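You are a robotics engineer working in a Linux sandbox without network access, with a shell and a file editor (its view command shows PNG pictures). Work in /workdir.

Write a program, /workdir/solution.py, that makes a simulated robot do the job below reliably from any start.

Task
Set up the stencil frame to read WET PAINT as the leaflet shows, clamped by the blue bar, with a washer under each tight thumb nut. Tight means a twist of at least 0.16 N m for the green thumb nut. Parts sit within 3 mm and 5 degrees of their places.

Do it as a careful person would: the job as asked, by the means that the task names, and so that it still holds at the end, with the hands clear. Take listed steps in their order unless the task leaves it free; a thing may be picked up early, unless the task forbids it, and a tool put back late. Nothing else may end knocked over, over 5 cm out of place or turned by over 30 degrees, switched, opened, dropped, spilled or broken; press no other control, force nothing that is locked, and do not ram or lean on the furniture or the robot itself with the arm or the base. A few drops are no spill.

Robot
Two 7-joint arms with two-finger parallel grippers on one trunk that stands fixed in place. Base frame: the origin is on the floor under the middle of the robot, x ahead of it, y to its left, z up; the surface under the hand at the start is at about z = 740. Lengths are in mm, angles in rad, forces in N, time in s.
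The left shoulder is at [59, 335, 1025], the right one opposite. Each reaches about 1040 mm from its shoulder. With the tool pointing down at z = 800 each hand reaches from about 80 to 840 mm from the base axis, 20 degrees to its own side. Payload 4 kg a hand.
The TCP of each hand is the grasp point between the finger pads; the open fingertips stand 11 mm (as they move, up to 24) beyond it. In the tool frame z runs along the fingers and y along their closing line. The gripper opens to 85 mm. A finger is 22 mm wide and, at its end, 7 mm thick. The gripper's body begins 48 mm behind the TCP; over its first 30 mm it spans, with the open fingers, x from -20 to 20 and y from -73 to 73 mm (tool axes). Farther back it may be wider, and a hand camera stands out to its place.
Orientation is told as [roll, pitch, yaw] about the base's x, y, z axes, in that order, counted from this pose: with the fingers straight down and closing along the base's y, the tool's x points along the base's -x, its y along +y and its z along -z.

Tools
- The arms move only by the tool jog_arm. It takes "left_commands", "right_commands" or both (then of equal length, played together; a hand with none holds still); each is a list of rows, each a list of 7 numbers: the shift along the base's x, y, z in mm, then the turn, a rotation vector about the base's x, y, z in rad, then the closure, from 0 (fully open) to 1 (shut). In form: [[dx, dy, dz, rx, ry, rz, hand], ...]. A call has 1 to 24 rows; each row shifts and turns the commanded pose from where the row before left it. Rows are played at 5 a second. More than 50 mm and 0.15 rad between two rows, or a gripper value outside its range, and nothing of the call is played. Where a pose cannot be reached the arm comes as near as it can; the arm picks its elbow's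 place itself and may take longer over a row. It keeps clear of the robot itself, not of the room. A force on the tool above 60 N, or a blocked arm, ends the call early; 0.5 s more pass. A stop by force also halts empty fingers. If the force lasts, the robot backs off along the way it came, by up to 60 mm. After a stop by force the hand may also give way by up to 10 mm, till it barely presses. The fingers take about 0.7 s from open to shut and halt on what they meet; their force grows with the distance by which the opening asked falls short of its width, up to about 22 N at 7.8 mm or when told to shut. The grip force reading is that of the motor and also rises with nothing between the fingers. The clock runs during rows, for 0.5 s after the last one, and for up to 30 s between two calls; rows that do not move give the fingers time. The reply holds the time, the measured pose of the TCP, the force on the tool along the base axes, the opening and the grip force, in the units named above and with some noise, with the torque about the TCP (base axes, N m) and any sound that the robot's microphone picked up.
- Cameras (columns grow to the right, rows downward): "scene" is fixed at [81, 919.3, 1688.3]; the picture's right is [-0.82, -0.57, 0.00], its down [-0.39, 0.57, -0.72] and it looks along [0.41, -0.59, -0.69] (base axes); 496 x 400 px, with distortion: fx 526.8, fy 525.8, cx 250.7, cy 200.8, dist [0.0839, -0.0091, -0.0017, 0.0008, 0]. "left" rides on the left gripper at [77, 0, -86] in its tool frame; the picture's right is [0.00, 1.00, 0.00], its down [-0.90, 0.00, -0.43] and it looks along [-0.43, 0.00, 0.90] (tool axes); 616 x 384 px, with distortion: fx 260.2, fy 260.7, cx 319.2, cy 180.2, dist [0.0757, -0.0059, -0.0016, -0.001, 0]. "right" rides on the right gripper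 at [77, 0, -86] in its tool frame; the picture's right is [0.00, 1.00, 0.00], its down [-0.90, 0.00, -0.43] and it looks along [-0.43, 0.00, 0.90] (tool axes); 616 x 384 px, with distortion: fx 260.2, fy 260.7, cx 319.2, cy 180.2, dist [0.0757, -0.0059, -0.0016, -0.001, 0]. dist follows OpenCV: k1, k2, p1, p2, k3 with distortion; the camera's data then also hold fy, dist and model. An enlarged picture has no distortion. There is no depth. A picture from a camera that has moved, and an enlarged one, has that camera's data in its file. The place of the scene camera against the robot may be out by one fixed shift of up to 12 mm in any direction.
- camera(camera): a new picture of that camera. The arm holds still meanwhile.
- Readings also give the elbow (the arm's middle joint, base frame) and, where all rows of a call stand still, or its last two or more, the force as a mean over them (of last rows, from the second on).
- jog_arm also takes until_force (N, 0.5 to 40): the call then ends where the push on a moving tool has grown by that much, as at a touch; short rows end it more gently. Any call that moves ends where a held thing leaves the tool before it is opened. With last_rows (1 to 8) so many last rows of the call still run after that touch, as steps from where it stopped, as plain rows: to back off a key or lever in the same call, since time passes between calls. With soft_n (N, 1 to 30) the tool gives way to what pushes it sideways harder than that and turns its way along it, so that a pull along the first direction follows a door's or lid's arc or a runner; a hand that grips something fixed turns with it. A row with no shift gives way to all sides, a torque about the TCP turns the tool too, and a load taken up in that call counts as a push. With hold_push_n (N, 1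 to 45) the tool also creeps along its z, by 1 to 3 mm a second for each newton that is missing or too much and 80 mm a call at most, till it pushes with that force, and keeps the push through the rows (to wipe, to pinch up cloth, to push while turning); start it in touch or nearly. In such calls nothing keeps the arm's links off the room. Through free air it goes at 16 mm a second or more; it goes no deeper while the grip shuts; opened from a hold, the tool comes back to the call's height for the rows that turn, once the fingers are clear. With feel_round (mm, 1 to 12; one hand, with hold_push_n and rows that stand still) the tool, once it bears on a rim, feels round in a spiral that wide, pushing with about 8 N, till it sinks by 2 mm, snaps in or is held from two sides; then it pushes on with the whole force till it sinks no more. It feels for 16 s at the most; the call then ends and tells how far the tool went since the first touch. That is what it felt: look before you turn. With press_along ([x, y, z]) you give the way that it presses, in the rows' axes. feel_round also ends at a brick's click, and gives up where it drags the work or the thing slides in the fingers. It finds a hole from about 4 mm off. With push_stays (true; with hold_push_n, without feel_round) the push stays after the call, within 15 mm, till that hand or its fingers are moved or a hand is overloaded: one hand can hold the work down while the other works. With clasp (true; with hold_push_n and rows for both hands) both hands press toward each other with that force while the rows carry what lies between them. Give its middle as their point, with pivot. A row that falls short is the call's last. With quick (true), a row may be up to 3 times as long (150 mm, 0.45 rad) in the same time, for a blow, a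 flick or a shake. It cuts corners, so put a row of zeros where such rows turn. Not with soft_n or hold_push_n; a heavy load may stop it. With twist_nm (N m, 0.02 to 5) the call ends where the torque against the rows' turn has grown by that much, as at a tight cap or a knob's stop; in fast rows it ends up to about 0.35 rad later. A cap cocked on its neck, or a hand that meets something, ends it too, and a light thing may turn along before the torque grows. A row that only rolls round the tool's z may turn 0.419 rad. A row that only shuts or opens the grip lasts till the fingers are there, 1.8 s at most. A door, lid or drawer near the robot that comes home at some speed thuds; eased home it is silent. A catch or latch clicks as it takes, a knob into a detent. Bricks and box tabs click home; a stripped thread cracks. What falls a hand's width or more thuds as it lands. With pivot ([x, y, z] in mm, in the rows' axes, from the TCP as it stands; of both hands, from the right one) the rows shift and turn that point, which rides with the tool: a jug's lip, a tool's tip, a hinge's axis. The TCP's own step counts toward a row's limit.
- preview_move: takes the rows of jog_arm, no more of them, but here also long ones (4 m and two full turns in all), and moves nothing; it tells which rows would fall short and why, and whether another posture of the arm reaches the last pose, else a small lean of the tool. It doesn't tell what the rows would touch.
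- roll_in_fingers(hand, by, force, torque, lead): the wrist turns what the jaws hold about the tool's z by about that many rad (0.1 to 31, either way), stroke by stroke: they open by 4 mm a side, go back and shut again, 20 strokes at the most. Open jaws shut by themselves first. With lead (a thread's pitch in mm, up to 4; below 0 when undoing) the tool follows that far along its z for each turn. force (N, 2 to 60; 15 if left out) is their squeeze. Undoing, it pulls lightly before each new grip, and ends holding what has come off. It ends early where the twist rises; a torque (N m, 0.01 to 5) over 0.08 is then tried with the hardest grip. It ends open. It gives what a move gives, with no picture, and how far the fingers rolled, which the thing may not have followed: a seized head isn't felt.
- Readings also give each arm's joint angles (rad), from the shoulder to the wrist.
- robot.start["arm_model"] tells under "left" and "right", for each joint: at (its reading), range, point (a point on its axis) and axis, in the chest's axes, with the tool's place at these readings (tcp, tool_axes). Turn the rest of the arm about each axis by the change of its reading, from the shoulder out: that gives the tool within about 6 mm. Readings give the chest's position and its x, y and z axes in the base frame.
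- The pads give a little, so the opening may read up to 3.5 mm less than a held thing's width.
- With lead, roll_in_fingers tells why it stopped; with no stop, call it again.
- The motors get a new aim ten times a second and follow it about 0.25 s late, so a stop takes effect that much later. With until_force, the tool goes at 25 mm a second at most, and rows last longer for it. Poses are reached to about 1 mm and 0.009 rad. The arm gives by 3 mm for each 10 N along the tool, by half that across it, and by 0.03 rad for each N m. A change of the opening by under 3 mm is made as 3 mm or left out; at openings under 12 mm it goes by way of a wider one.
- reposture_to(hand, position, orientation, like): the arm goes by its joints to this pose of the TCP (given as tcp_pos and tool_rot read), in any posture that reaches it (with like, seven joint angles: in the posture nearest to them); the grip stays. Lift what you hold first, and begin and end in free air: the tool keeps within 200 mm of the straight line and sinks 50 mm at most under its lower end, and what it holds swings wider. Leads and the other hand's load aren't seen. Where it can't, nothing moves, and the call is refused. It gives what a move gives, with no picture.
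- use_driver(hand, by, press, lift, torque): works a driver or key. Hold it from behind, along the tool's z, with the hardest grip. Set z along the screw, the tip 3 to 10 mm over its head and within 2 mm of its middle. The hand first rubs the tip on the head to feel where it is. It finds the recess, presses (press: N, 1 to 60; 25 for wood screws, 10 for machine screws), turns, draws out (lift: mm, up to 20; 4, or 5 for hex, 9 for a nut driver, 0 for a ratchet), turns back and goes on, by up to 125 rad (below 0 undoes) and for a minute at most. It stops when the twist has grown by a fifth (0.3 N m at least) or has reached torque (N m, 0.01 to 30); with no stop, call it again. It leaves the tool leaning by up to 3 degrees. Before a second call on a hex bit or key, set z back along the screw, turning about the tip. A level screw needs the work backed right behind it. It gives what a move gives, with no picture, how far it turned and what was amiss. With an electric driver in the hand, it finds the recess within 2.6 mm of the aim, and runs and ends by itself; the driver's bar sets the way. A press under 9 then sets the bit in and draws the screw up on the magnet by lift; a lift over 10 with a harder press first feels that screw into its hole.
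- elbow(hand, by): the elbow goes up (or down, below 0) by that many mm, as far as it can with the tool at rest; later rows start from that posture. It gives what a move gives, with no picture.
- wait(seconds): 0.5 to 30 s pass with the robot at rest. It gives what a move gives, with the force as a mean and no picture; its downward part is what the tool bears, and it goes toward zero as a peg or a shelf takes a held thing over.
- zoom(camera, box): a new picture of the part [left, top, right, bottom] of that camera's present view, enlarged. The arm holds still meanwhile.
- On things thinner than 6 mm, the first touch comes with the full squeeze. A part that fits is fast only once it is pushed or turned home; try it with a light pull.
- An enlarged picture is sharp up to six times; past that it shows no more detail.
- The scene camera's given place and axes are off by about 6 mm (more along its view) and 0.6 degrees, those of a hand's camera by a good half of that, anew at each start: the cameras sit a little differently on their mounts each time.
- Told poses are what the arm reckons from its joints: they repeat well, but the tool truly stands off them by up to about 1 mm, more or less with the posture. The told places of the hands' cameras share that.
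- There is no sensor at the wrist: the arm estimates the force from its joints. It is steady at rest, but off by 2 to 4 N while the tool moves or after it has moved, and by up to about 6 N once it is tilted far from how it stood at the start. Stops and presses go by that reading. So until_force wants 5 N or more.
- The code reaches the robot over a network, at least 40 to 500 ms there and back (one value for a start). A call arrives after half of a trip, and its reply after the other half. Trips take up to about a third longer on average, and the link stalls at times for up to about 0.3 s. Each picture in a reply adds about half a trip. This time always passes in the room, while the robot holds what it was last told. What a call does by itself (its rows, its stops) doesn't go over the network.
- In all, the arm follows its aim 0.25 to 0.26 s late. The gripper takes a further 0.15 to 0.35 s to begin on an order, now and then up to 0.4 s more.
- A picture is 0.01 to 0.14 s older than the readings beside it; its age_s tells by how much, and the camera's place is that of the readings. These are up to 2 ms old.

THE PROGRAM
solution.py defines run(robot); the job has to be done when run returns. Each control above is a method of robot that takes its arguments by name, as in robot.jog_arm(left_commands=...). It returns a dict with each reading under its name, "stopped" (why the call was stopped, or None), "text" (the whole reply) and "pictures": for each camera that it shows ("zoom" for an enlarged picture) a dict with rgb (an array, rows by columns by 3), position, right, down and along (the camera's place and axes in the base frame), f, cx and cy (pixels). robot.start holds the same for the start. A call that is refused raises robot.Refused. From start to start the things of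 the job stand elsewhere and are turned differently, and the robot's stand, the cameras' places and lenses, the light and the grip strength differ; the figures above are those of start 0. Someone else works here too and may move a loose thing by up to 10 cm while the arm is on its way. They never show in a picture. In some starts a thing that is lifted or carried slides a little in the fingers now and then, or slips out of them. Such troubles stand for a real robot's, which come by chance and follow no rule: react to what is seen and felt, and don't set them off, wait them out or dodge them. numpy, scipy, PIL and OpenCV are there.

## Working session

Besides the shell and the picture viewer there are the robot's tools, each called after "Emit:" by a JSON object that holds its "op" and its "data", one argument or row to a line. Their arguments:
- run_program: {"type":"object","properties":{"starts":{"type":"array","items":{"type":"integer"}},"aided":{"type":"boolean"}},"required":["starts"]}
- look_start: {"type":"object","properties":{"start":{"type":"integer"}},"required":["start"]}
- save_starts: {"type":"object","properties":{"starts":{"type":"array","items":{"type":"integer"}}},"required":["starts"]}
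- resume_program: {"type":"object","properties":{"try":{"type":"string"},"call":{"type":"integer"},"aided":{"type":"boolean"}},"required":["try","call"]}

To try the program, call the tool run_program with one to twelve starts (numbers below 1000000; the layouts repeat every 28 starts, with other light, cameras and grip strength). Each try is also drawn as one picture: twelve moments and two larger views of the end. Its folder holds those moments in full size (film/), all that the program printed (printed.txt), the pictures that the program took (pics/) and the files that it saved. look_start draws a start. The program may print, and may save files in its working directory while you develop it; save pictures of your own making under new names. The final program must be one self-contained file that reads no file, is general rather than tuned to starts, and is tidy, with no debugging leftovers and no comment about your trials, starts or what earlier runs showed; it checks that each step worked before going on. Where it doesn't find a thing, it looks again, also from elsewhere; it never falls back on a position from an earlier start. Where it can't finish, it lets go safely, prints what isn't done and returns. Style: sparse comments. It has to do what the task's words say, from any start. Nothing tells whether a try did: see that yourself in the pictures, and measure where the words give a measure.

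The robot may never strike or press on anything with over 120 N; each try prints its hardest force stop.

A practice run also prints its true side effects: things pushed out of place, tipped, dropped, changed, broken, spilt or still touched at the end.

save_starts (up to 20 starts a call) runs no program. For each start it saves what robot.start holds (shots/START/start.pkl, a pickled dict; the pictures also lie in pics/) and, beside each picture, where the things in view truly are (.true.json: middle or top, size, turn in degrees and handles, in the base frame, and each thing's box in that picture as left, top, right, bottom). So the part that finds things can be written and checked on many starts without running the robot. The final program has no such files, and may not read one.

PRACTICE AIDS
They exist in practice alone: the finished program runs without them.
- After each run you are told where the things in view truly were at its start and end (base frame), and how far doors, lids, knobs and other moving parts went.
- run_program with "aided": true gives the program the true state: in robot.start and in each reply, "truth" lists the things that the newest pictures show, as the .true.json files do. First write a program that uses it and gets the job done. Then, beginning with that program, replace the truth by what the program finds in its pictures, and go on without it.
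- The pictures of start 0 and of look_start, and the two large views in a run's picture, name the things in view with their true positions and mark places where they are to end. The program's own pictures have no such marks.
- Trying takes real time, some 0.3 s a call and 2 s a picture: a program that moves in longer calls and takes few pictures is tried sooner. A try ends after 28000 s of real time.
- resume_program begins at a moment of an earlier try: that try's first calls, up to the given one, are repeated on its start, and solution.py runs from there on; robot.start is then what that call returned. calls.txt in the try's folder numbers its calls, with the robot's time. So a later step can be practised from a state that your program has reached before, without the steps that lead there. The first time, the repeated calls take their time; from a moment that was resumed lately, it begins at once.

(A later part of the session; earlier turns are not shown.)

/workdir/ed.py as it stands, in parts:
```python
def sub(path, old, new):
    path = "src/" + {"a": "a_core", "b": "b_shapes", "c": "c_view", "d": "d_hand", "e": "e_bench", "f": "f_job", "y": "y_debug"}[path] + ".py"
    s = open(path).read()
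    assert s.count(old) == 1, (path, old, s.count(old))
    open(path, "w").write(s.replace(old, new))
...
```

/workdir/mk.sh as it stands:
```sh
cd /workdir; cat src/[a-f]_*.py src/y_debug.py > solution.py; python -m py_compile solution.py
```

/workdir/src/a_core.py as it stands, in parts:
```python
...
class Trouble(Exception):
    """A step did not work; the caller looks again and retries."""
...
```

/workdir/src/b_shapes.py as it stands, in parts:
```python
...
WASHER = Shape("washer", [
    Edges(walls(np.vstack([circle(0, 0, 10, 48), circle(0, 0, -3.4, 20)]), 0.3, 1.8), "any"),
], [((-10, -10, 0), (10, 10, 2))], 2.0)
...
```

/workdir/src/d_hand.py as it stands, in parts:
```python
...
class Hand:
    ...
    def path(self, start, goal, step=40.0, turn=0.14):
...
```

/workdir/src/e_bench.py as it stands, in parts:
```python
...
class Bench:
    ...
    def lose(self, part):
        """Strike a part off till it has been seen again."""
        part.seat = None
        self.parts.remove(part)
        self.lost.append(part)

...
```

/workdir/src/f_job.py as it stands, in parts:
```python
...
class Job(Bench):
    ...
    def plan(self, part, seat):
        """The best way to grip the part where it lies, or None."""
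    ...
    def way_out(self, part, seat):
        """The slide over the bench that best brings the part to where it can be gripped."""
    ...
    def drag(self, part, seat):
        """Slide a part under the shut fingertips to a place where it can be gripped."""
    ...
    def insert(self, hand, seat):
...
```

```bash
cd /workdir && sed -n 1,290p src/f_job.py
```

```text
# ---------------------------------------------------------------- doing the job

# pinch: the gripped point; beyond: how far the fingertips pass it; floor: the least height of their corners;
# holes: the points that have to meet their pins; entry: their height over the bench when they first meet them.
Handling = namedtuple("Handling", "width opening pinch beyond floor holes entry")
HANDLING = {
    "stencil": Handling(2.0, 14.0, (0, LIP_V, 10), 5.5, 4.5, [(-10, PIN_V, 0), (10, PIN_V, 0), (0, LIP_V, 0)], PIN_TOP),
    "bar": Handling(15.0, 27.0, (0, 0, 8), 3.5, 4.0, [(-STUD_U, 0, 0), (STUD_U, 0, 0)], STUD_TOP),
    "washer": Handling(20.0, 31.0, (0, 0, 1), 4.5, -8.0, [(0, 0, 0)], STUD_TOP),
    "nut": Handling(25.6, 38.0, (0, 0, 11), 7.0, 3.0, [(0, 0, 0)], STUD_TOP),
}
BAR_TOP, NUT_START = FRAME_TOP + 14, STUD_TOP - 10
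NUT_SEAT = BAR_TOP + 2
NUT_WAIT = NUT_SEAT + 1  # a nut that bears alone levers the bar's other end up
SNUG, TIGHT, FIRM = 0.1, 0.24, 0.36
TRIES = 10
Plan = namedtuple("Plan", "cost hand grasp grip")


@lru_cache(maxsize=None)
def grasps(name):
    """Tool poses in the part's axes: cost, the pose to close at, and the pose that the pads then give."""
    how = HANDLING[name]
    yaws = {"washer": grid([-PI / 2, PI / 2], [0, -0.25, 0.25]), "nut": grid(np.arange(12) * PI / 6, [0])}
    shifts = {"stencil": (0, -6, 6), "bar": (0, -15, 15)}.get(name, (0,))
    sides = (0, -3.5, 3.5) if name in ("stencil", "bar") else (0,)
    swings = (0, -0.1, 0.1) if name == "bar" else (0, -0.1, 0.1, -0.2, 0.2, -0.35, 0.35, -0.5, 0.5)
    cants = (0, -0.07, 0.07, -0.14, 0.14) if name == "stencil" else (0,)
    tips = grid([-11, 11], [-how.opening / 2 - 5, how.opening / 2 + 5], [tip_reach(how.opening)])
    back = DOWN @ pose((0, 0, how.beyond - tip_reach(how.width)))
    options = []
    for (yaw, skew), shift, side, swing, cant in product(yaws.get(name, grid([0, PI], [0])), shifts, sides, swings, cants):
        pinch = pose(np.add(how.pinch, (shift, 0, 0)), yaw + skew)
        grasp, square = pinch @ pose((0, side, 0), lean=(cant, swing, 0)) @ back, pinch @ pose(lean=(0, swing, 0)) @ back
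        lift = max(0, how.floor - apply(grasp, tips)[:, 2].min())
        cost = 60 * abs(swing) + 250 * abs(cant) + 40 * abs(skew) + 1.5 * abs(shift) + 3.5 * abs(side)
        options.append((cost, raised(grasp, lift), raised(square, lift)))
    return sorted(options, key=lambda option: option[0])


def turned(seat, shape):
    """The poses in the frame that are as good as this one."""
    count = {"stencil": 1, "bar": 2}.get(shape.name, 12)
    return [seat @ pose(yaw=2 * PI * k / count) for k in range(count)]


def cheapest(options):
    return min(options, key=lambda option: option[0], default=None)


class Job(Bench):
    def __init__(self, robot):
        super().__init__(robot)
        self.steps = [(letter, pose((PITCH * (slot - 4), 0, FRAME_TOP))) for slot, letter in enumerate(TEXT)]
        self.steps.append(("bar", pose((0, STUD_V, FRAME_TOP + 2))))
        self.steps += [(key, pose((u, STUD_V, z))) for key, z in (("washer", BAR_TOP), ("nut", NUT_START))
                       for u in (-STUD_U, STUD_U)]
        self.setbacks, self.frame_lost, self.dice = 0, False, np.random.default_rng(0)
        self.failures = (Trouble, robot.Refused, ValueError)

    def open_steps(self, count=None):
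        taken = [(part.key, part.seat) for part in self.parts if part.seat is not None]
        return [(key, seat) for key, seat in self.steps[:count] if not any(key == k and apart(seat, s) < 1 for k, s in taken)]

    # -------- choosing how to take a part

    def whim(self):
        """A cost that varies the choices after a setback."""
        return self.dice.uniform(0, 10 * max(0, self.setbacks - 1))

    def seat_for(self, hand, shape, grip, seat):
        """The cost and the pose of the best way to bring a part to its seat with this grip, or None."""
        options = []
        for option in turned(seat, shape):
            T = hand.frame @ option @ inv(grip)
            if tilt_of(T @ DOWN) < 0.3 and hand.reaches(T, 20) and hand.reaches(raised(T, 45), 20):
                # The camera should be over free pins, over the frame when at a stud, and away from the other hand.
                toward = (inv(hand.frame) @ T)[0, 0]
                cost = {"stencil": -4 * toward, "bar": -10 * hand.side * T[1, 0]}.get(
                    shape.name, 30 + 30 * toward * np.sign(seat[0, 3]))
                options.append((cost + abs(hand.angles(T)[2] - PI), option))
        return cheapest(options)

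    def plan(self, part, seat):
        """The best way to grip the part where it lies, or None."""
        how, best = HANDLING[part.shape.name], None
        body, fingers = hand_points(how.opening), finger_points(how.opening)
        near = [solid for solid in self.obstacles(part) if box_gap(apply(part.T, how.pinch), *solid) < 60]
        for base, grasp, square in grasps(part.shape.name):
            if best and base > best.cost + 10:
                break
            T = part.T @ grasp
            hands = [hand for hand in self.hands if hand.reaches(T) and hand.reaches(raised(T, 50))]
            headroom = self.leaflets.gap(apply(T, body)) if hands else 0
            if headroom < 5:
                continue
            room = min([box_gap(apply(T, fingers), *solid).min() for solid in near], default=9)
            if room < 1 and part.shape is not WASHER and not part.fallen():
                continue
            base += max(0, 20 - headroom) + 7 * max(0, 4 - room)
            for hand in hands:
                direct = self.seat_for(hand, part.shape, inv(square), seat)
                cost = base + (direct[0] if direct else 120) + apart(hand.T, T) / 100 + self.whim()
                if (direct or part.shape is not WASHER) and (best is None or cost < best.cost):
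                    best = Plan(cost, hand, grasp, inv(square))
        return best

    # -------- taking

    def confirm(self, hand, part):
        """Look at the part from just above it; a part that has gone is struck off."""
        view, solids = hand.look(), self.seated_solids(part.shape)
        if part.shape is BAR or part.fallen():
            spread = [0.01, 3, 2 if part.fallen() else 0.6, 0.004, 0.004, 0.01] if part.shape is BAR else FALLEN
            found = fit(part.shape, [view], part.T, spread, (6, 4, 2, 1.5), solids)
            note("confirm", hand, [view], [(part.shape, found)], solids, found.T)
            now = Part(part.shape, found.T, part.key) if found.quality > 0.6 else None
        else:
            guess = part.rest if part.shape is WASHER else part.T
            yaws = yaw_of(guess) + np.radians(np.arange(-12, 13, 3))
            now = self.examine(hand, part.shape, np.r_[guess[:2, 3], BENCH], 9, solids, yaws)
        if now is None or now.key not in (part.key, "?"):
            self.lose(part)
            raise Trouble("the %s isn't where it was" % part.name)
        if part.shape is NUT:
            now.T = now.T @ pose(yaw=yaw_of(inv(now.T) @ part.T))
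        part.T, part.rest = now.T, now.rest

    def pick(self, part, plan):
        hand, how = plan.hand, HANDLING[part.shape.name]
        hand.opening = how.opening
        self.travel(hand, raised(part.T @ plan.grasp, 45))
        self.confirm(hand, part)
        goal = part.T @ plan.grasp
        hand.move(raised(goal, 18))
        hand.settle(raised(goal, 18), [(0, 0, 20)], within=0.7, tries=3)
        if hand.move(goal, step=6, until_force=8) and hand.T[2, 3] > goal[2, 3] + 2.5:
            self.lose(part)
            raise Trouble("the fingers came down on something beside the %s" % part.name)
        hand.open(0.0)
        log("  pick", show(inv(goal) @ hand.T), hand.width)
        if not 0.5 * how.width < hand.width < how.width + 2.5:
            hand.open(how.opening)
            self.lose(part)
            raise Trouble("the fingers missed the %s" % part.name)
        off = apply(inv(hand.T) @ part.T, how.pinch) - apply(plan.grip, how.pinch)
        grip = shifted(plan.grip, off * (1, 0, 1))  # along their closing line the pads centre the part
        hand.part, hand.grip, hand.held_width = part, grip, hand.width
        hand.rise(12)

    def way_out(self, part, seat):
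        """The slide over the bench that best brings the part to where it can be gripped."""
        rim = apply(part.T, box_points(part.shape.boxes[0], 12))
        rim = rim[rim[:, 2] > part.T[2, 3] + 1]
        near = [solid for solid in self.obstacles(part) if box_gap(rim, *solid).min() < 210]
        options = []
        for length, angle in product((15, *range(30, 200, 20)), np.radians(np.arange(0, 360, 15))):
            shift = length * np.array([np.cos(angle), np.sin(angle), 0])
            swept = np.vstack([rim + s * shift for s in np.linspace(15 / length, 1, length // 10)])
            room = min([box_gap(swept, *solid).min() for solid in near], default=9)
            options.append((length / 2 + 15 * max(0, 8 - room) + 10 * max(0, -self.leaflets.gap(swept)) + self.whim(), shift))
        best, home = (400, None), part.T
        for cost, shift in sorted(options, key=lambda option: option[0]):
            if cost < best[0]:
                part.T = shifted(home, 0.85 * shift)
                plan = self.plan(part, seat)
                if plan and cost + plan.cost < best[0]:
                    best = cost + plan.cost, shift
        part.T = home
        return best[1]

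    def drag(self, part, seat):
        """Slide a part under the shut fingertips to a place where it can be gripped."""
        shift = None if part.shape is WASHER else self.way_out(part, seat)
        if shift is None:
            self.lose(part)
            raise Trouble("the %s is out of reach" % part.name)
        top = (0, 0, part.shape.boxes[0][1][2])
        middle = apply(part.T, top)
        hand, T = self.vantage(middle, (0, 0, tip_reach(0)), room=6)
        log("DRAG", shift, hand.name, show(T @ DOWN))
        hand.opening = 0.0
        self.travel(hand, raised(T, 55))
        self.confirm(hand, part)
        T = shifted(T, apply(part.T, top) - middle)
        T = raised(T, middle[2] - apply(T, finger_points(0))[:, 2].min())
        self.lose(part)
        hand.move(raised(T, 7), step=15)
        if hand.jog([np.r_[0, 0, -1.0, 0, 0, 0]] * 14, until_force=6):
            log("  touch", hand.T[2, 3] - T[2, 3], hand.force)
            count = int(norm(shift) / 6)
            hand.jog([np.r_[shift / count, 0, 0, 0]] * count)
            part.T = shifted(part.T, shift)
        hand.rise(30)

    # -------- measuring what is held

    def see_grip(self, hand, views, solids=()):
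        """Measure how the part sits in the fingers."""
        shape, best = hand.part.shape, None
        pads = inv(hand.grip) @ pose((0, 0, 18))
        reaches = {"bar": (10, 7, 4, 2.5, 1.5, 1), "stencil": (5, 3, 2, 1.2, 1)}.get(shape.name, (3, 2, 1.2, 0.8, 0.6))
        for x, z, swing in ((0, 0, 0), (-4, 0, 0), (4, 0, 0), (0, 5, 0), (0, 0, -0.25), (0, 0, 0.25), (-9, 0, 0), (9, 0, 0)):
            start = hand.T @ hand.grip @ pads @ pose((x, 0, z), lean=(0, swing * (0.15 if shape is BAR else 1), 0)) @ inv(pads)
            found = fit(shape, views, start, [4, 0.03 if shape is STENCIL else 0.5, 1.5, 0.002, 0.1, 0.01], reaches, solids, pads)
            if best is None or found.quality > best.quality + 0.03:
                best = found
            if best.quality > 0.85:
                break
        note("grip", hand, views, [(shape, best)], solids, inv(pads) @ inv(hand.grip) @ inv(hand.T) @ best.T @ pads)
        if best.quality < 0.55:
            raise Trouble("the %s doesn't sit well in the fingers" % hand.part.name)
        hand.grip = inv(hand.T) @ best.T

    def measure(self, hand):
        """The frame's pose, with the grip measured in the same pictures."""
        part, views = hand.part, [hand.look()]
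        load = [(hand.T @ hand.grip, np.array(box) + [[-2], [2]]) for box in part.shape.boxes]
        frame = self.see_frame(hand, views, load, lengthwise=part.shape is not BAR)
        if part.shape is BAR:  # the other hand sees one end; its views are shifted to agree on the frame
            helper = self.other(hand)
            ends = self.see_stud(helper)
            agree = frame @ inv(self.see_frame(helper, ends, load))
            for view in ends:
                view.T, view.fingers = agree @ view.T, [(agree @ T, box) for T, box in view.fingers]
            views += ends
        elif part.shape is not STENCIL:
            views = [hand.zoom(apply(hand.T @ hand.grip, (0, 0, 8 * (part.shape is NUT))), 19)]
        self.see_grip(hand, views, self.seated_solids(STENCIL) if part.shape is STENCIL else [])
        return frame

    def near_stud(self, hand):
        studs = apply(hand.frame, [(u, STUD_V, STUD_TOP) for u in (-STUD_U, STUD_U)])
        return studs[(hand.side * studs[:, 1]).argmax()]

    def watch_stud(self, hand):
        hand.opening = 0.0
        self.fly(hand, self.vantage(self.near_stud(hand), (22, 0, 80), [hand], across=hand.frame[:3, 0])[1])

    def see_stud(self, hand):
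        return [hand.look(), hand.zoom(self.near_stud(hand), 38)]

    # -------- checking a seat

    def hover(self, shape, seat):
        """Bring a hand over a seat as if to grip the part in it; returns the hand and the seat as it is turned."""
        grip = inv(grasps(shape.name)[0][2])
        options = []
        for hand in self.hands:
            option = self.seat_for(hand, shape, grip, seat)
            if option:
                T = raised(hand.frame @ option[1] @ inv(grip), 32)
                options.append((option[0] + apart(hand.T, T) / 40 + norm(T[:3, 3] - hand.shoulder) / 20, hand, T, option[1]))
        if not options:
            raise Trouble("no hand reaches the %s's seat" % shape.name)
        _, hand, T, seat = cheapest(options)
        hand.opening = HANDLING[shape.name].opening
        self.travel(hand, T)
        return hand, seat

    def see_seated(self, hand, part, seat):
        """The pose in the frame of a part that is in or near its seat, or None."""
        shape = part.shape
        views = self.see_stud(hand) if shape is BAR else [hand.look()]
        frame = self.see_frame(hand, views, [(hand.frame @ seat, box) for box in shape.boxes])
        solids = [solid for other in self.seated(shape) if other is not part for solid in other.solids()]
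        about, starts = np.eye(4), [seat]
        if shape is STENCIL:  # one that has missed its pins lies on them, sloping down to its lip
            about, spread = pose((0, LIP_V, 0)), [1.5, 0.7, 0.2, 0.06, 0.004, 0.03]
            starts.append(seat @ about @ pose(lean=(0.1, 0, 0)) @ inv(about))
            solids += [(frame @ seat @ pose((u, PIN_V, 0)), ((-2.5, -2.5, 0), (2.5, 2.5, 8))) for u in (-10, 10)]
        else:
            spread = {"bar": [1, 1, 1.5, 0.004, 0.004, 0.004], "washer": [1.5, 1.5, 0.2, 0.01, 0.01, 0.001],
                      "nut": [0.1, 0.1, 3, 0.01, 0.01, 0.001]}[shape.name]
            solids += [(frame, box) for box in FRAME.boxes[2:]]
            if shape is not BAR:
                views = [hand.zoom(apply(frame @ seat, (0, 0, 8 * (shape is NUT))), 22)]
            if shape is NUT:
                starts += [raised(seat, z - seat[2, 3]) for z in (NUT_SEAT, NUT_START)]
        found = max((fit(shape, views, frame @ start, spread, (3, 2, 1.5, 1), solids, about) for start in starts),
                    key=lambda option: option.quality)
        note("seated", hand, views, [(shape, found)], solids, inv(seat) @ inv(frame) @ found.T)
        return inv(frame) @ found.T if found.quality > 0.6 else None

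    def sits(self, hand, part, seat):
        """Look whether the part is in its seat; of the bar, the end near the hand."""
        at, holes = self.see_seated(hand, part, seat), HANDLING[part.shape.name].holes
        if at is None:
            return False
```

```bash
cd /workdir && sed -n 290,545p src/f_job.py; cat t4.py tb.py
```

```text
            return False
        miss = apply(at, holes) - apply(seat, holes)
        if part.shape is BAR:
            miss = miss[[norm(apply(hand.frame @ seat, holes) - hand.T[:3, 3], axis=1).argmin()]]
        log("  sits", np.round(miss, 2).tolist())
        return abs(miss[:, :2]).max() < 2.7 and miss[:, 2].max() < (5 if part.shape is BAR else 3.5)

    def check(self, part, seat, hand=None):
        """Look at the seat, with the given hand from where it stands; a part that is in it is recorded as seated."""
        if part.shape is BAR:
            for each in self.hands:
                self.watch_stud(each)
        elif hand is None:
            hand, seat = self.hover(part.shape, seat)
        if not all(self.sits(each, part, seat) for each in (self.hands if part.shape is BAR else [hand])):
            return False
        part.seat, part.T = seat, self.hands[0].frame @ seat
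        self.parts = [known for known in self.parts if known is not part] + [part]
        return True

    # -------- putting

    def line_up(self, hand, seat, within):
        """Bring the held part to a pose in the frame, looking till it is there."""
        holes = HANDLING[hand.part.shape.name].holes
        for attempt in range(5):
            frame = self.measure(hand)
            miss = apply(inv(frame) @ hand.T @ hand.grip, holes) - apply(seat, holes)
            log("  miss", np.round(miss, 2).tolist())
            goal = frame @ seat @ inv(hand.grip)
            if tilt_of(goal @ DOWN) > 0.45 or not hand.reaches(goal, 3):
                raise Trouble("the %s has turned too far in the fingers" % hand.part.name)
            level = abs(miss[:, 2]).max() < (2.5 if hand.part.shape is BAR else 1.3)
            if level and norm(miss[:, :2], axis=1).max() < within * (1 + 0.25 * attempt):
                return goal
            if abs(miss).max() > 3:
                hand.move(goal, step=10, turn=0.04, until_force=12)
            hand.settle(goal, apply(hand.grip, holes))
            if within > 1.5:
                return goal
        raise Trouble("the %s won't line up" % hand.part.name)

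    def insert(self, hand, seat):
        part, how = hand.part, HANDLING[hand.part.shape.name]
        is_bar = part.shape is BAR
        above = raised(seat, how.entry + (6 if is_bar else 2.2) - seat[2, 3])
        # A stencil comes down a little way off its neighbour, till it is past the neighbour's lip.
        aside = sum(3 * np.sign(seat[0, 3] - other.seat[0, 3]) for other in self.seated(STENCIL)
                    if part.shape is STENCIL and apart(seat, other.seat) < 1.5 * PITCH)
        high = shifted(above, (aside, 0, 10))
        self.travel(hand, hand.frame @ raised(high, max(0, CRUISE + 12 * is_bar - BENCH - high[2, 3])) @ inv(hand.grip))
        if is_bar:
            self.watch_stud(self.other(hand))
        hand.move(raised(self.line_up(hand, high, 9), -10), step=4, until_force=7)
        for _ in range(4):
            goal = self.line_up(hand, above, 0.55)
            drop = above[2, 3] - seat[2, 3] + (-2.5 if is_bar else 0.3)
            touched = hand.jog([np.r_[0, 0, -drop / 6, 0, 0, 0]] * 6, until_force=7)
            if part.shape is STENCIL:
                if self.sits(hand, part, seat):
                    return
            else:
                miss = apply(inv(self.measure(hand)) @ hand.T @ hand.grip, how.holes) - apply(seat, how.holes)
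                log("  down", touched, np.round(miss, 2).tolist())
                if miss[:, 2].max() < (15 if is_bar else 5.5) and abs(miss[:, :2]).max() < 3.5:
                    return
            hand.rise(goal[2, 3] + 2 - hand.T[2, 3])
        raise Trouble("the %s won't go on" % part.name)

    def release(self, hand, seat):
        """Let go, and look whether the part has stayed in its seat."""
        part = hand.part
        part.T = hand.T @ hand.grip
        self.lose(part)
        hand.open(HANDLING[part.shape.name].opening)
        if part.shape is NUT:
            self.roll(hand, seat, 2 * PI * (NUT_START - NUT_WAIT))
            seat = raised(seat, NUT_WAIT - NUT_START)
        hand.rise(32)
        if not self.check(part, seat, hand):
            raise Trouble("the %s isn't in its seat" % part.name)
        self.lost.remove(part)

    def free_spot(self, part):
        """The nearest bare place beside the frame that both hands reach."""
        frame = self.hands[0].frame
        spots = np.array([spot for spot in grid(np.arange(280, 680, 15), frame[1, 3] + np.arange(-300, 300, 15), [BENCH])
                          if all(norm(spot + (0, 0, 330) - hand.shoulder) < hand.span - 60 for hand in self.hands)])
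        outline = box_points(((-202, -8, 0), (202, 8, 0)), 20) if part.shape is BAR else brim(circle(0, 0, 42, 16), 0)[:, :3]
        points = (spots[:, None] + outline @ frame[:3, :3].T).reshape(-1, 3)
        room = np.min([box_gap(points, *solid) for solid in self.obstacles(part)], axis=0).reshape(len(spots), -1).min(1)
        cost = norm(spots - part.T[:3, 3], axis=1) + 100 * np.maximum(0, 25 - room)
        return pose(spots[cost.argmin()], yaw_of(frame))

    def set_down(self, hand):
        """Lay the held part on a free place; a washer goes back on its rest."""
        part = hand.part
        place = raised(part.rest, 16) if part.shape is WASHER else self.free_spot(part)
        count = 2 if part.shape in (WASHER, BAR) else 8
        goals = [place @ pose(yaw=2 * PI * k / count) @ inv(hand.grip) for k in range(count)]
        goal = min(goals, key=lambda T: 100 * (not hand.reaches(raised(T, 50))) + abs(hand.angles(T)[2] - hand.roll) / 4
                   + 2 * abs(T[1, 1]) * (part.shape is STENCIL))
        self.travel(hand, raised(goal, 12))
        hand.move(raised(goal, -1), step=5, until_force=7)
        self.lose(part)
        hand.open(HANDLING[part.shape.name].opening)
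        hand.rise(40)

    # -------- the nuts

    def roll(self, hand, seat, by, torque=TIGHT):
        """Turn the nut between the open fingers down its stud; True if it has reached the torque."""
        stud = (hand.frame @ seat)[:2, 3]
        for _ in range(8):
            hand.settle(tool((*stud, hand.T[2, 3]), yaw_of(hand.T @ DOWN)), within=0.6, tries=4)
            reply = self.robot.roll_in_fingers(hand=hand.name, by=float(min(by, 31)), lead=1.0, torque=torque)
            stop, by = hand.read(reply), by - reply["fingers rolled"]
            log("  roll", torque, stop, reply["fingers rolled"], np.round(hand.T[:2, 3] - stud, 1), hand.width)
            if stop and "torque asked for" in stop:
                return True
            if by < 0.5:
                break
        return False

    def screw(self, nut, torque):
        """Turn a nut that is on its stud down to the torque; with none, to just short of its washer."""
        hand, seat = self.hover(NUT, nut.seat)
        at = self.see_seated(hand, nut, seat)
        if at is None:
            self.lose(nut)
            raise Trouble("the nut isn't on its stud")
        height, end = np.clip(at[2, 3], NUT_SEAT, NUT_START), NUT_SEAT if torque else NUT_WAIT
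        goal = raised(hand.frame @ seat @ grasps("nut")[0][2], height - seat[2, 3])
        hand.settle(raised(goal, 24), within=0.7, tries=4)
        if hand.move(goal, step=6, until_force=8) and hand.T[2, 3] > goal[2, 3] + 2.5:
            raise Trouble("the fingers came down on the nut")
        reached = self.roll(hand, seat, max(1, 2 * PI * (height - end + (3 if torque else 0))), torque or TIGHT)
        for _ in range(3 if torque == TIGHT else 0):  # the torque is only estimated, so go well past it
            self.roll(hand, seat, 1.2, FIRM)
        hand.rise(32)
        at = self.see_seated(hand, nut, raised(seat, end - seat[2, 3]))
        if at is None or at[2, 3] > end + 1.8 or (torque and not reached):
            raise Trouble("the nut isn't down tight")
        nut.seat = raised(seat, end - seat[2, 3])
        return True

    # -------- the steps

    def relocate_frame(self):
        hand = min(self.hands, key=lambda each: 1000 * bool(each.part) - each.side * each.frame[1, 3])
        found = self.find_frame(hand)
        for each in self.hands:
            each.frame = found
        self.frame_moved(hand, found)
        self.frame_lost = False

    def note_slips(self):
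        for hand in self.hands:
            if hand.part and hand.slipped():
                self.lose(hand.part)
                hand.part = None

    def recover(self):
        """Get back to a known bench, and to empty hands unless it is only the frame that has moved."""
        self.note_slips()
        if self.frame_lost:
            self.relocate_frame()
            if not self.lost:
                return
        for hand in self.hands:
            if hand.part:
                self.set_down(hand)
        while self.lost:
            part = self.lost[-1]
            seats = [seat for key, seat in self.open_steps()
                     if key == part.key and apart(self.hands[0].frame @ seat, part.T) < 30]
            if part.key in self.missing() and not any(self.check(part, seat) for seat in seats):
                self.hunt(part.key, part.T)
            self.lost.pop()

    def fetch(self, key, seat):
        """Take a part for the seat; returns the hand that holds it, or None if the part had to be slid first."""
        if not self.loose(key):
            self.hunt(key)
        options = [(self.plan(part, seat), part) for part in self.loose(key)]
        goal = self.hands[0].frame @ seat
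        plan, part = min(options, key=lambda o: (o[0].cost if o[0] else 400) + apart(o[1].T, goal) / 10)
        log("PLAN", part.name, show(part.T), plan and (round(plan.cost), plan.hand.name, show(plan.grasp @ DOWN)))
        if plan is None:
            self.drag(part, seat)
            return None
        self.pick(part, plan)
        return plan.hand

    def place(self, count):
        """Work on the first open seat; True once so many seats are filled."""
        for key, seat in self.open_steps(count)[:1]:
            hand = next((each for each in self.hands if each.part), None) or self.fetch(key, seat)
            option = hand and hand.part.key == key and self.seat_for(hand, hand.part.shape, hand.grip, seat)
            if option:
                self.insert(hand, option[1])
                self.release(hand, option[1])
        return not self.open_steps(count)

    def turn_nut(self, index, torque):
        if not self.place(len(self.steps)):
            return False
        nut = sorted(self.seated(NUT), key=lambda part: part.seat[0, 3])[index]
        return (not torque and nut.seat[2, 3] < NUT_WAIT + 0.5) or self.screw(nut, torque)

    def prepare(self, hand):
        if not hand.calibrated:
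            self.calibrate(hand)
        self.survey(hand)
        return True

    def persist(self, step, *details):
        """Repeat a step till it has worked, looking again after each setback."""
        reason = "it keeps going wrong"
        for attempt in range(TRIES):
            self.setbacks = attempt
            try:
                self.recover()
                if step(*details):
                    return
            except self.failures as trouble:
                log_trouble(trouble)
                reason, self.frame_lost = trouble, self.frame_lost or isinstance(trouble, FrameLost)
        raise Trouble(reason)

    def stand_back(self):
        self.note_slips()
        for action, hand in product((self.set_down, Hand.let_go, self.park), self.hands):
            if hand.part or action == self.park:
                with suppress(*self.failures):
                    action(hand)

    def run(self):
        try:
            for hand in self.hands:
                self.persist(self.prepare, hand)
            dump(self)
            for count in range(1, len(self.steps) + 1):
                self.persist(self.place, count)
            for index, torque in ((0, 0), (1, 0), (1, SNUG), (0, TIGHT), (1, TIGHT), (0, TIGHT)):
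                self.persist(self.turn_nut, index, torque)
        except Trouble as trouble:
            left = ["placing the " + name_of(key) for key, _ in self.open_steps()] + ["tightening the nuts"]
            print("Stopped: %s. Not done: %s." % (trouble, ", ".join(left)))
        self.stand_back()


def run(robot):
    Job(robot).run()
from tb import *
import time
job = state("runs/029_start0/state.pkl")
P=[p for p in job.parts if p.key=="P"][0]
t=time.time(); s=job.way_out(P, job.steps[4][1]); print(s, time.time()-t)
t=time.time(); h,T=job.vantage(apply(P.T,(0,0,2)),(0,0,24),room=6); print(h.name, show(T@DOWN), job.leaflets.gap(apply(T,hand_points(0))), time.time()-t)
job = state("runs/029_start2/state.pkl")
W=[p for p in job.parts if p.key=="W"][0]
for x in (722, 720.8, 718, 714, 708):
    W.T=pose((x,39.3,740),np.radians(-94.2)); t=time.time(); plan=job.plan(W,job.steps[0][1])
    print(x, plan and (plan.cost, show(plan.grasp@DOWN)), None if plan else job.way_out(W,job.steps[0][1]), time.time()-t)
import pickle, glob, sys, time
import numpy as np
for f in sorted(glob.glob("src/[a-f]_*.py")) + ["src/y_debug.py"]: exec(open(f).read())
SH = {"stencil": STENCIL, "bar": BAR, "washer": WASHER, "nut": NUT}
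def state(path):
    hands, parts, leaf, charts = pickle.load(open(path, "rb"))
    class R: pass
    job = Job.__new__(Job)
    real = Hand.__init__
    def init(self, robot, name): vars(self).update(hands[name == "right"]); self.part = self.view = None; self.robot = None
    Hand.__init__ = init
    R.Refused = KeyError; Job.__init__(job, R)
    Hand.__init__ = real
    job.parts = []
    for name, T, key, rest in parts:
        job.parts.append(Part(SH[name], T, key if name == "stencil" else None, rest))
    job.charts = []
    for picture, T, tint, *_ in charts:
        h = job.hands[0]; h.width = 0; v = View(picture, h); v.T, v.tint = T, tint
        job.charts.append(Chart(v, h.frame))
    job.leaflets = Leaflets(job.charts)
    job.pics = charts
    return job
def drawmap(job, k=0.4):
    im = np.full((int(760 * k), int(1360 * k), 3), 255, np.uint8)
    f = lambda p: (int((720 - p[1]) * k), int((960 - p[0]) * k))
    for y, x in zip(Chart.YS, job.leaflets.front):
        if np.isfinite(x): cv2.line(im, f((x, y)), f((960, y)), (200, 200, 200), 2)
    def poly(T, box, col):
        (a, b, _), (c, d, _) = box
        cv2.polylines(im, [np.array([f(p) for p in apply(T, [(a, b, 0), (c, b, 0), (c, d, 0), (a, d, 0)])])], True, col, 1)
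    for box in frame_shape().boxes: poly(job.hands[0].frame, box, (90, 90, 90))
    for p in job.parts:
        for T, box in p.solids(): poly(T, box, {"stencil": (0, 140, 220), "bar": (255, 0, 0), "nut": (0, 160, 0), "washer": (0, 0, 0)}[p.shape.name])
        if p.shape is STENCIL: cv2.putText(im, p.key, f(p.T[:3, 3] + (-8, 8, 0)), 0, 0.4, (0, 0, 0))
    return im
if __name__ == "__main__":
    ims = []
    for path in sorted(glob.glob("runs/026_start*/state.pkl")):
        job = state(path); name = path.split("start")[1].split("/")[0]
        im = drawmap(job); cv2.putText(im, name, (5, 20), 0, 0.7, (0, 0, 0)); ims.append(im)
        print(name, "shoulder", np.round(job.hands[0].shoulder), round(job.hands[0].span), round(job.hands[0].wrist))
        for key, seat in job.steps:
            t = time.time(); plan, part = min([(job.plan(p, seat), p) for p in job.loose(key)], key=lambda o: (o[0].cost if o[0] else 400) + apart(o[1].T, job.hands[0].frame @ seat) / 10)
            if plan is None or plan.cost > 45: print("   ", repr(key), show(part.T), plan and (round(plan.cost), plan.hand.name, show(plan.grasp @ DOWN), bool(job.seat_for(plan.hand, part.shape, plan.grip, seat))), "%.1fs" % (time.time() - t))
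            part.seat = seat; part.T = job.hands[0].frame @ seat
    while len(ims) % 3: ims.append(ims[0] * 0)
    cv2.imwrite("/tmp/a.png", np.vstack([np.hstack(ims[i:i + 3]) for i in range(0, len(ims), 3)]))
```

```bash
cd /workdir && cat ed.py && cat > /tmp/e1.py <<'EOF'
import sys; sys.path.insert(0, "/workdir")
from ed import *
sub("f", '''    def way_out(self, part, seat):
        """The slide over the bench that best brings the part to where it can be gripped."""
''', '''    def way_out(self, part, seat, limit):
        """The slide over the bench that best brings the part to where it can be gripped, if it costs under the limit."""
        if limit < 10 or part.shape is WASHER:
            return None
''')
sub("f", "best, home = (400, None), part.T", "best, home = (limit, None), part.T")
sub("f", '''    def drag(self, part, seat):
        """Slide a part under the shut fingertips to a place where it can be gripped."""
        shift = None if part.shape is WASHER else self.way_out(part, seat)
        if shift is None:
            self.lose(part)
            raise Trouble("the %s is out of reach" % part.name)
''', '''    def drag(self, part, shift):
        """Slide a part under the shut fingertips."""
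''')
sub("f", '''        if plan is None:
            self.drag(part, seat)
            return None
''', '''        shift = self.way_out(part, seat, plan.cost - 90 if plan else 400)
        if shift is not None:
            self.drag(part, shift)
            return None
        if plan is None:
            self.lose(part)
            raise Trouble("the %s is out of reach" % part.name)
''')
EOF
python /tmp/e1.py && sh mk.sh && sed -i 's/job.way_out(P, job.steps\[4\]\[1\])/job.way_out(P, job.steps[4][1], 400)/; s/None if plan else job.way_out(W,job.steps\[0\]\[1\])/job.way_out(W,job.steps[0][1], plan.cost-90 if plan else 400)/' t4.py && python t4.py
```

```text
def sub(path, old, new):
    path = "src/" + {"a": "a_core", "b": "b_shapes", "c": "c_view", "d": "d_hand", "e": "e_bench", "f": "f_job", "y": "y_debug"}[path] + ".py"
    s = open(path).read()
    assert s.count(old) == 1, (path, old, s.count(old))
    open(path, "w").write(s.replace(old, new))
def between(path, start, end, new):
    path = "src/" + {"a": "a_core", "b": "b_shapes", "c": "c_view", "d": "d_hand", "e": "e_bench", "f": "f_job", "y": "y_debug"}[path] + ".py"
    s = open(path).read()
    assert s.count(start) == 1, (path, start, s.count(start))
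    i = s.index(start); j = s.index(end, i)
    open(path, "w").write(s[:i] + new + s[j:])
[-63.63961031  63.63961031   0.        ] 1.4327874183654785
left (808.5 349.2 765.9 | 0.21 -11.46 87.01) 12.59999942779541 0.07436847686767578
722 (np.float64(230.28669372809497), '(-14.9 -36.0 32.5 | 8.02 -28.65 0.00)') [15.  0.  0.] 1.542351245880127
720.8 None [10.60660172 10.60660172  0.        ] 1.5534658432006836
718 None [14.48888739  3.88228568  0.        ] 1.7325613498687744
714 None [28.97777479  7.76457135  0.        ] 2.247845411300659
708 None [25.98076211 15.          0.        ] 2.5657241344451904
```

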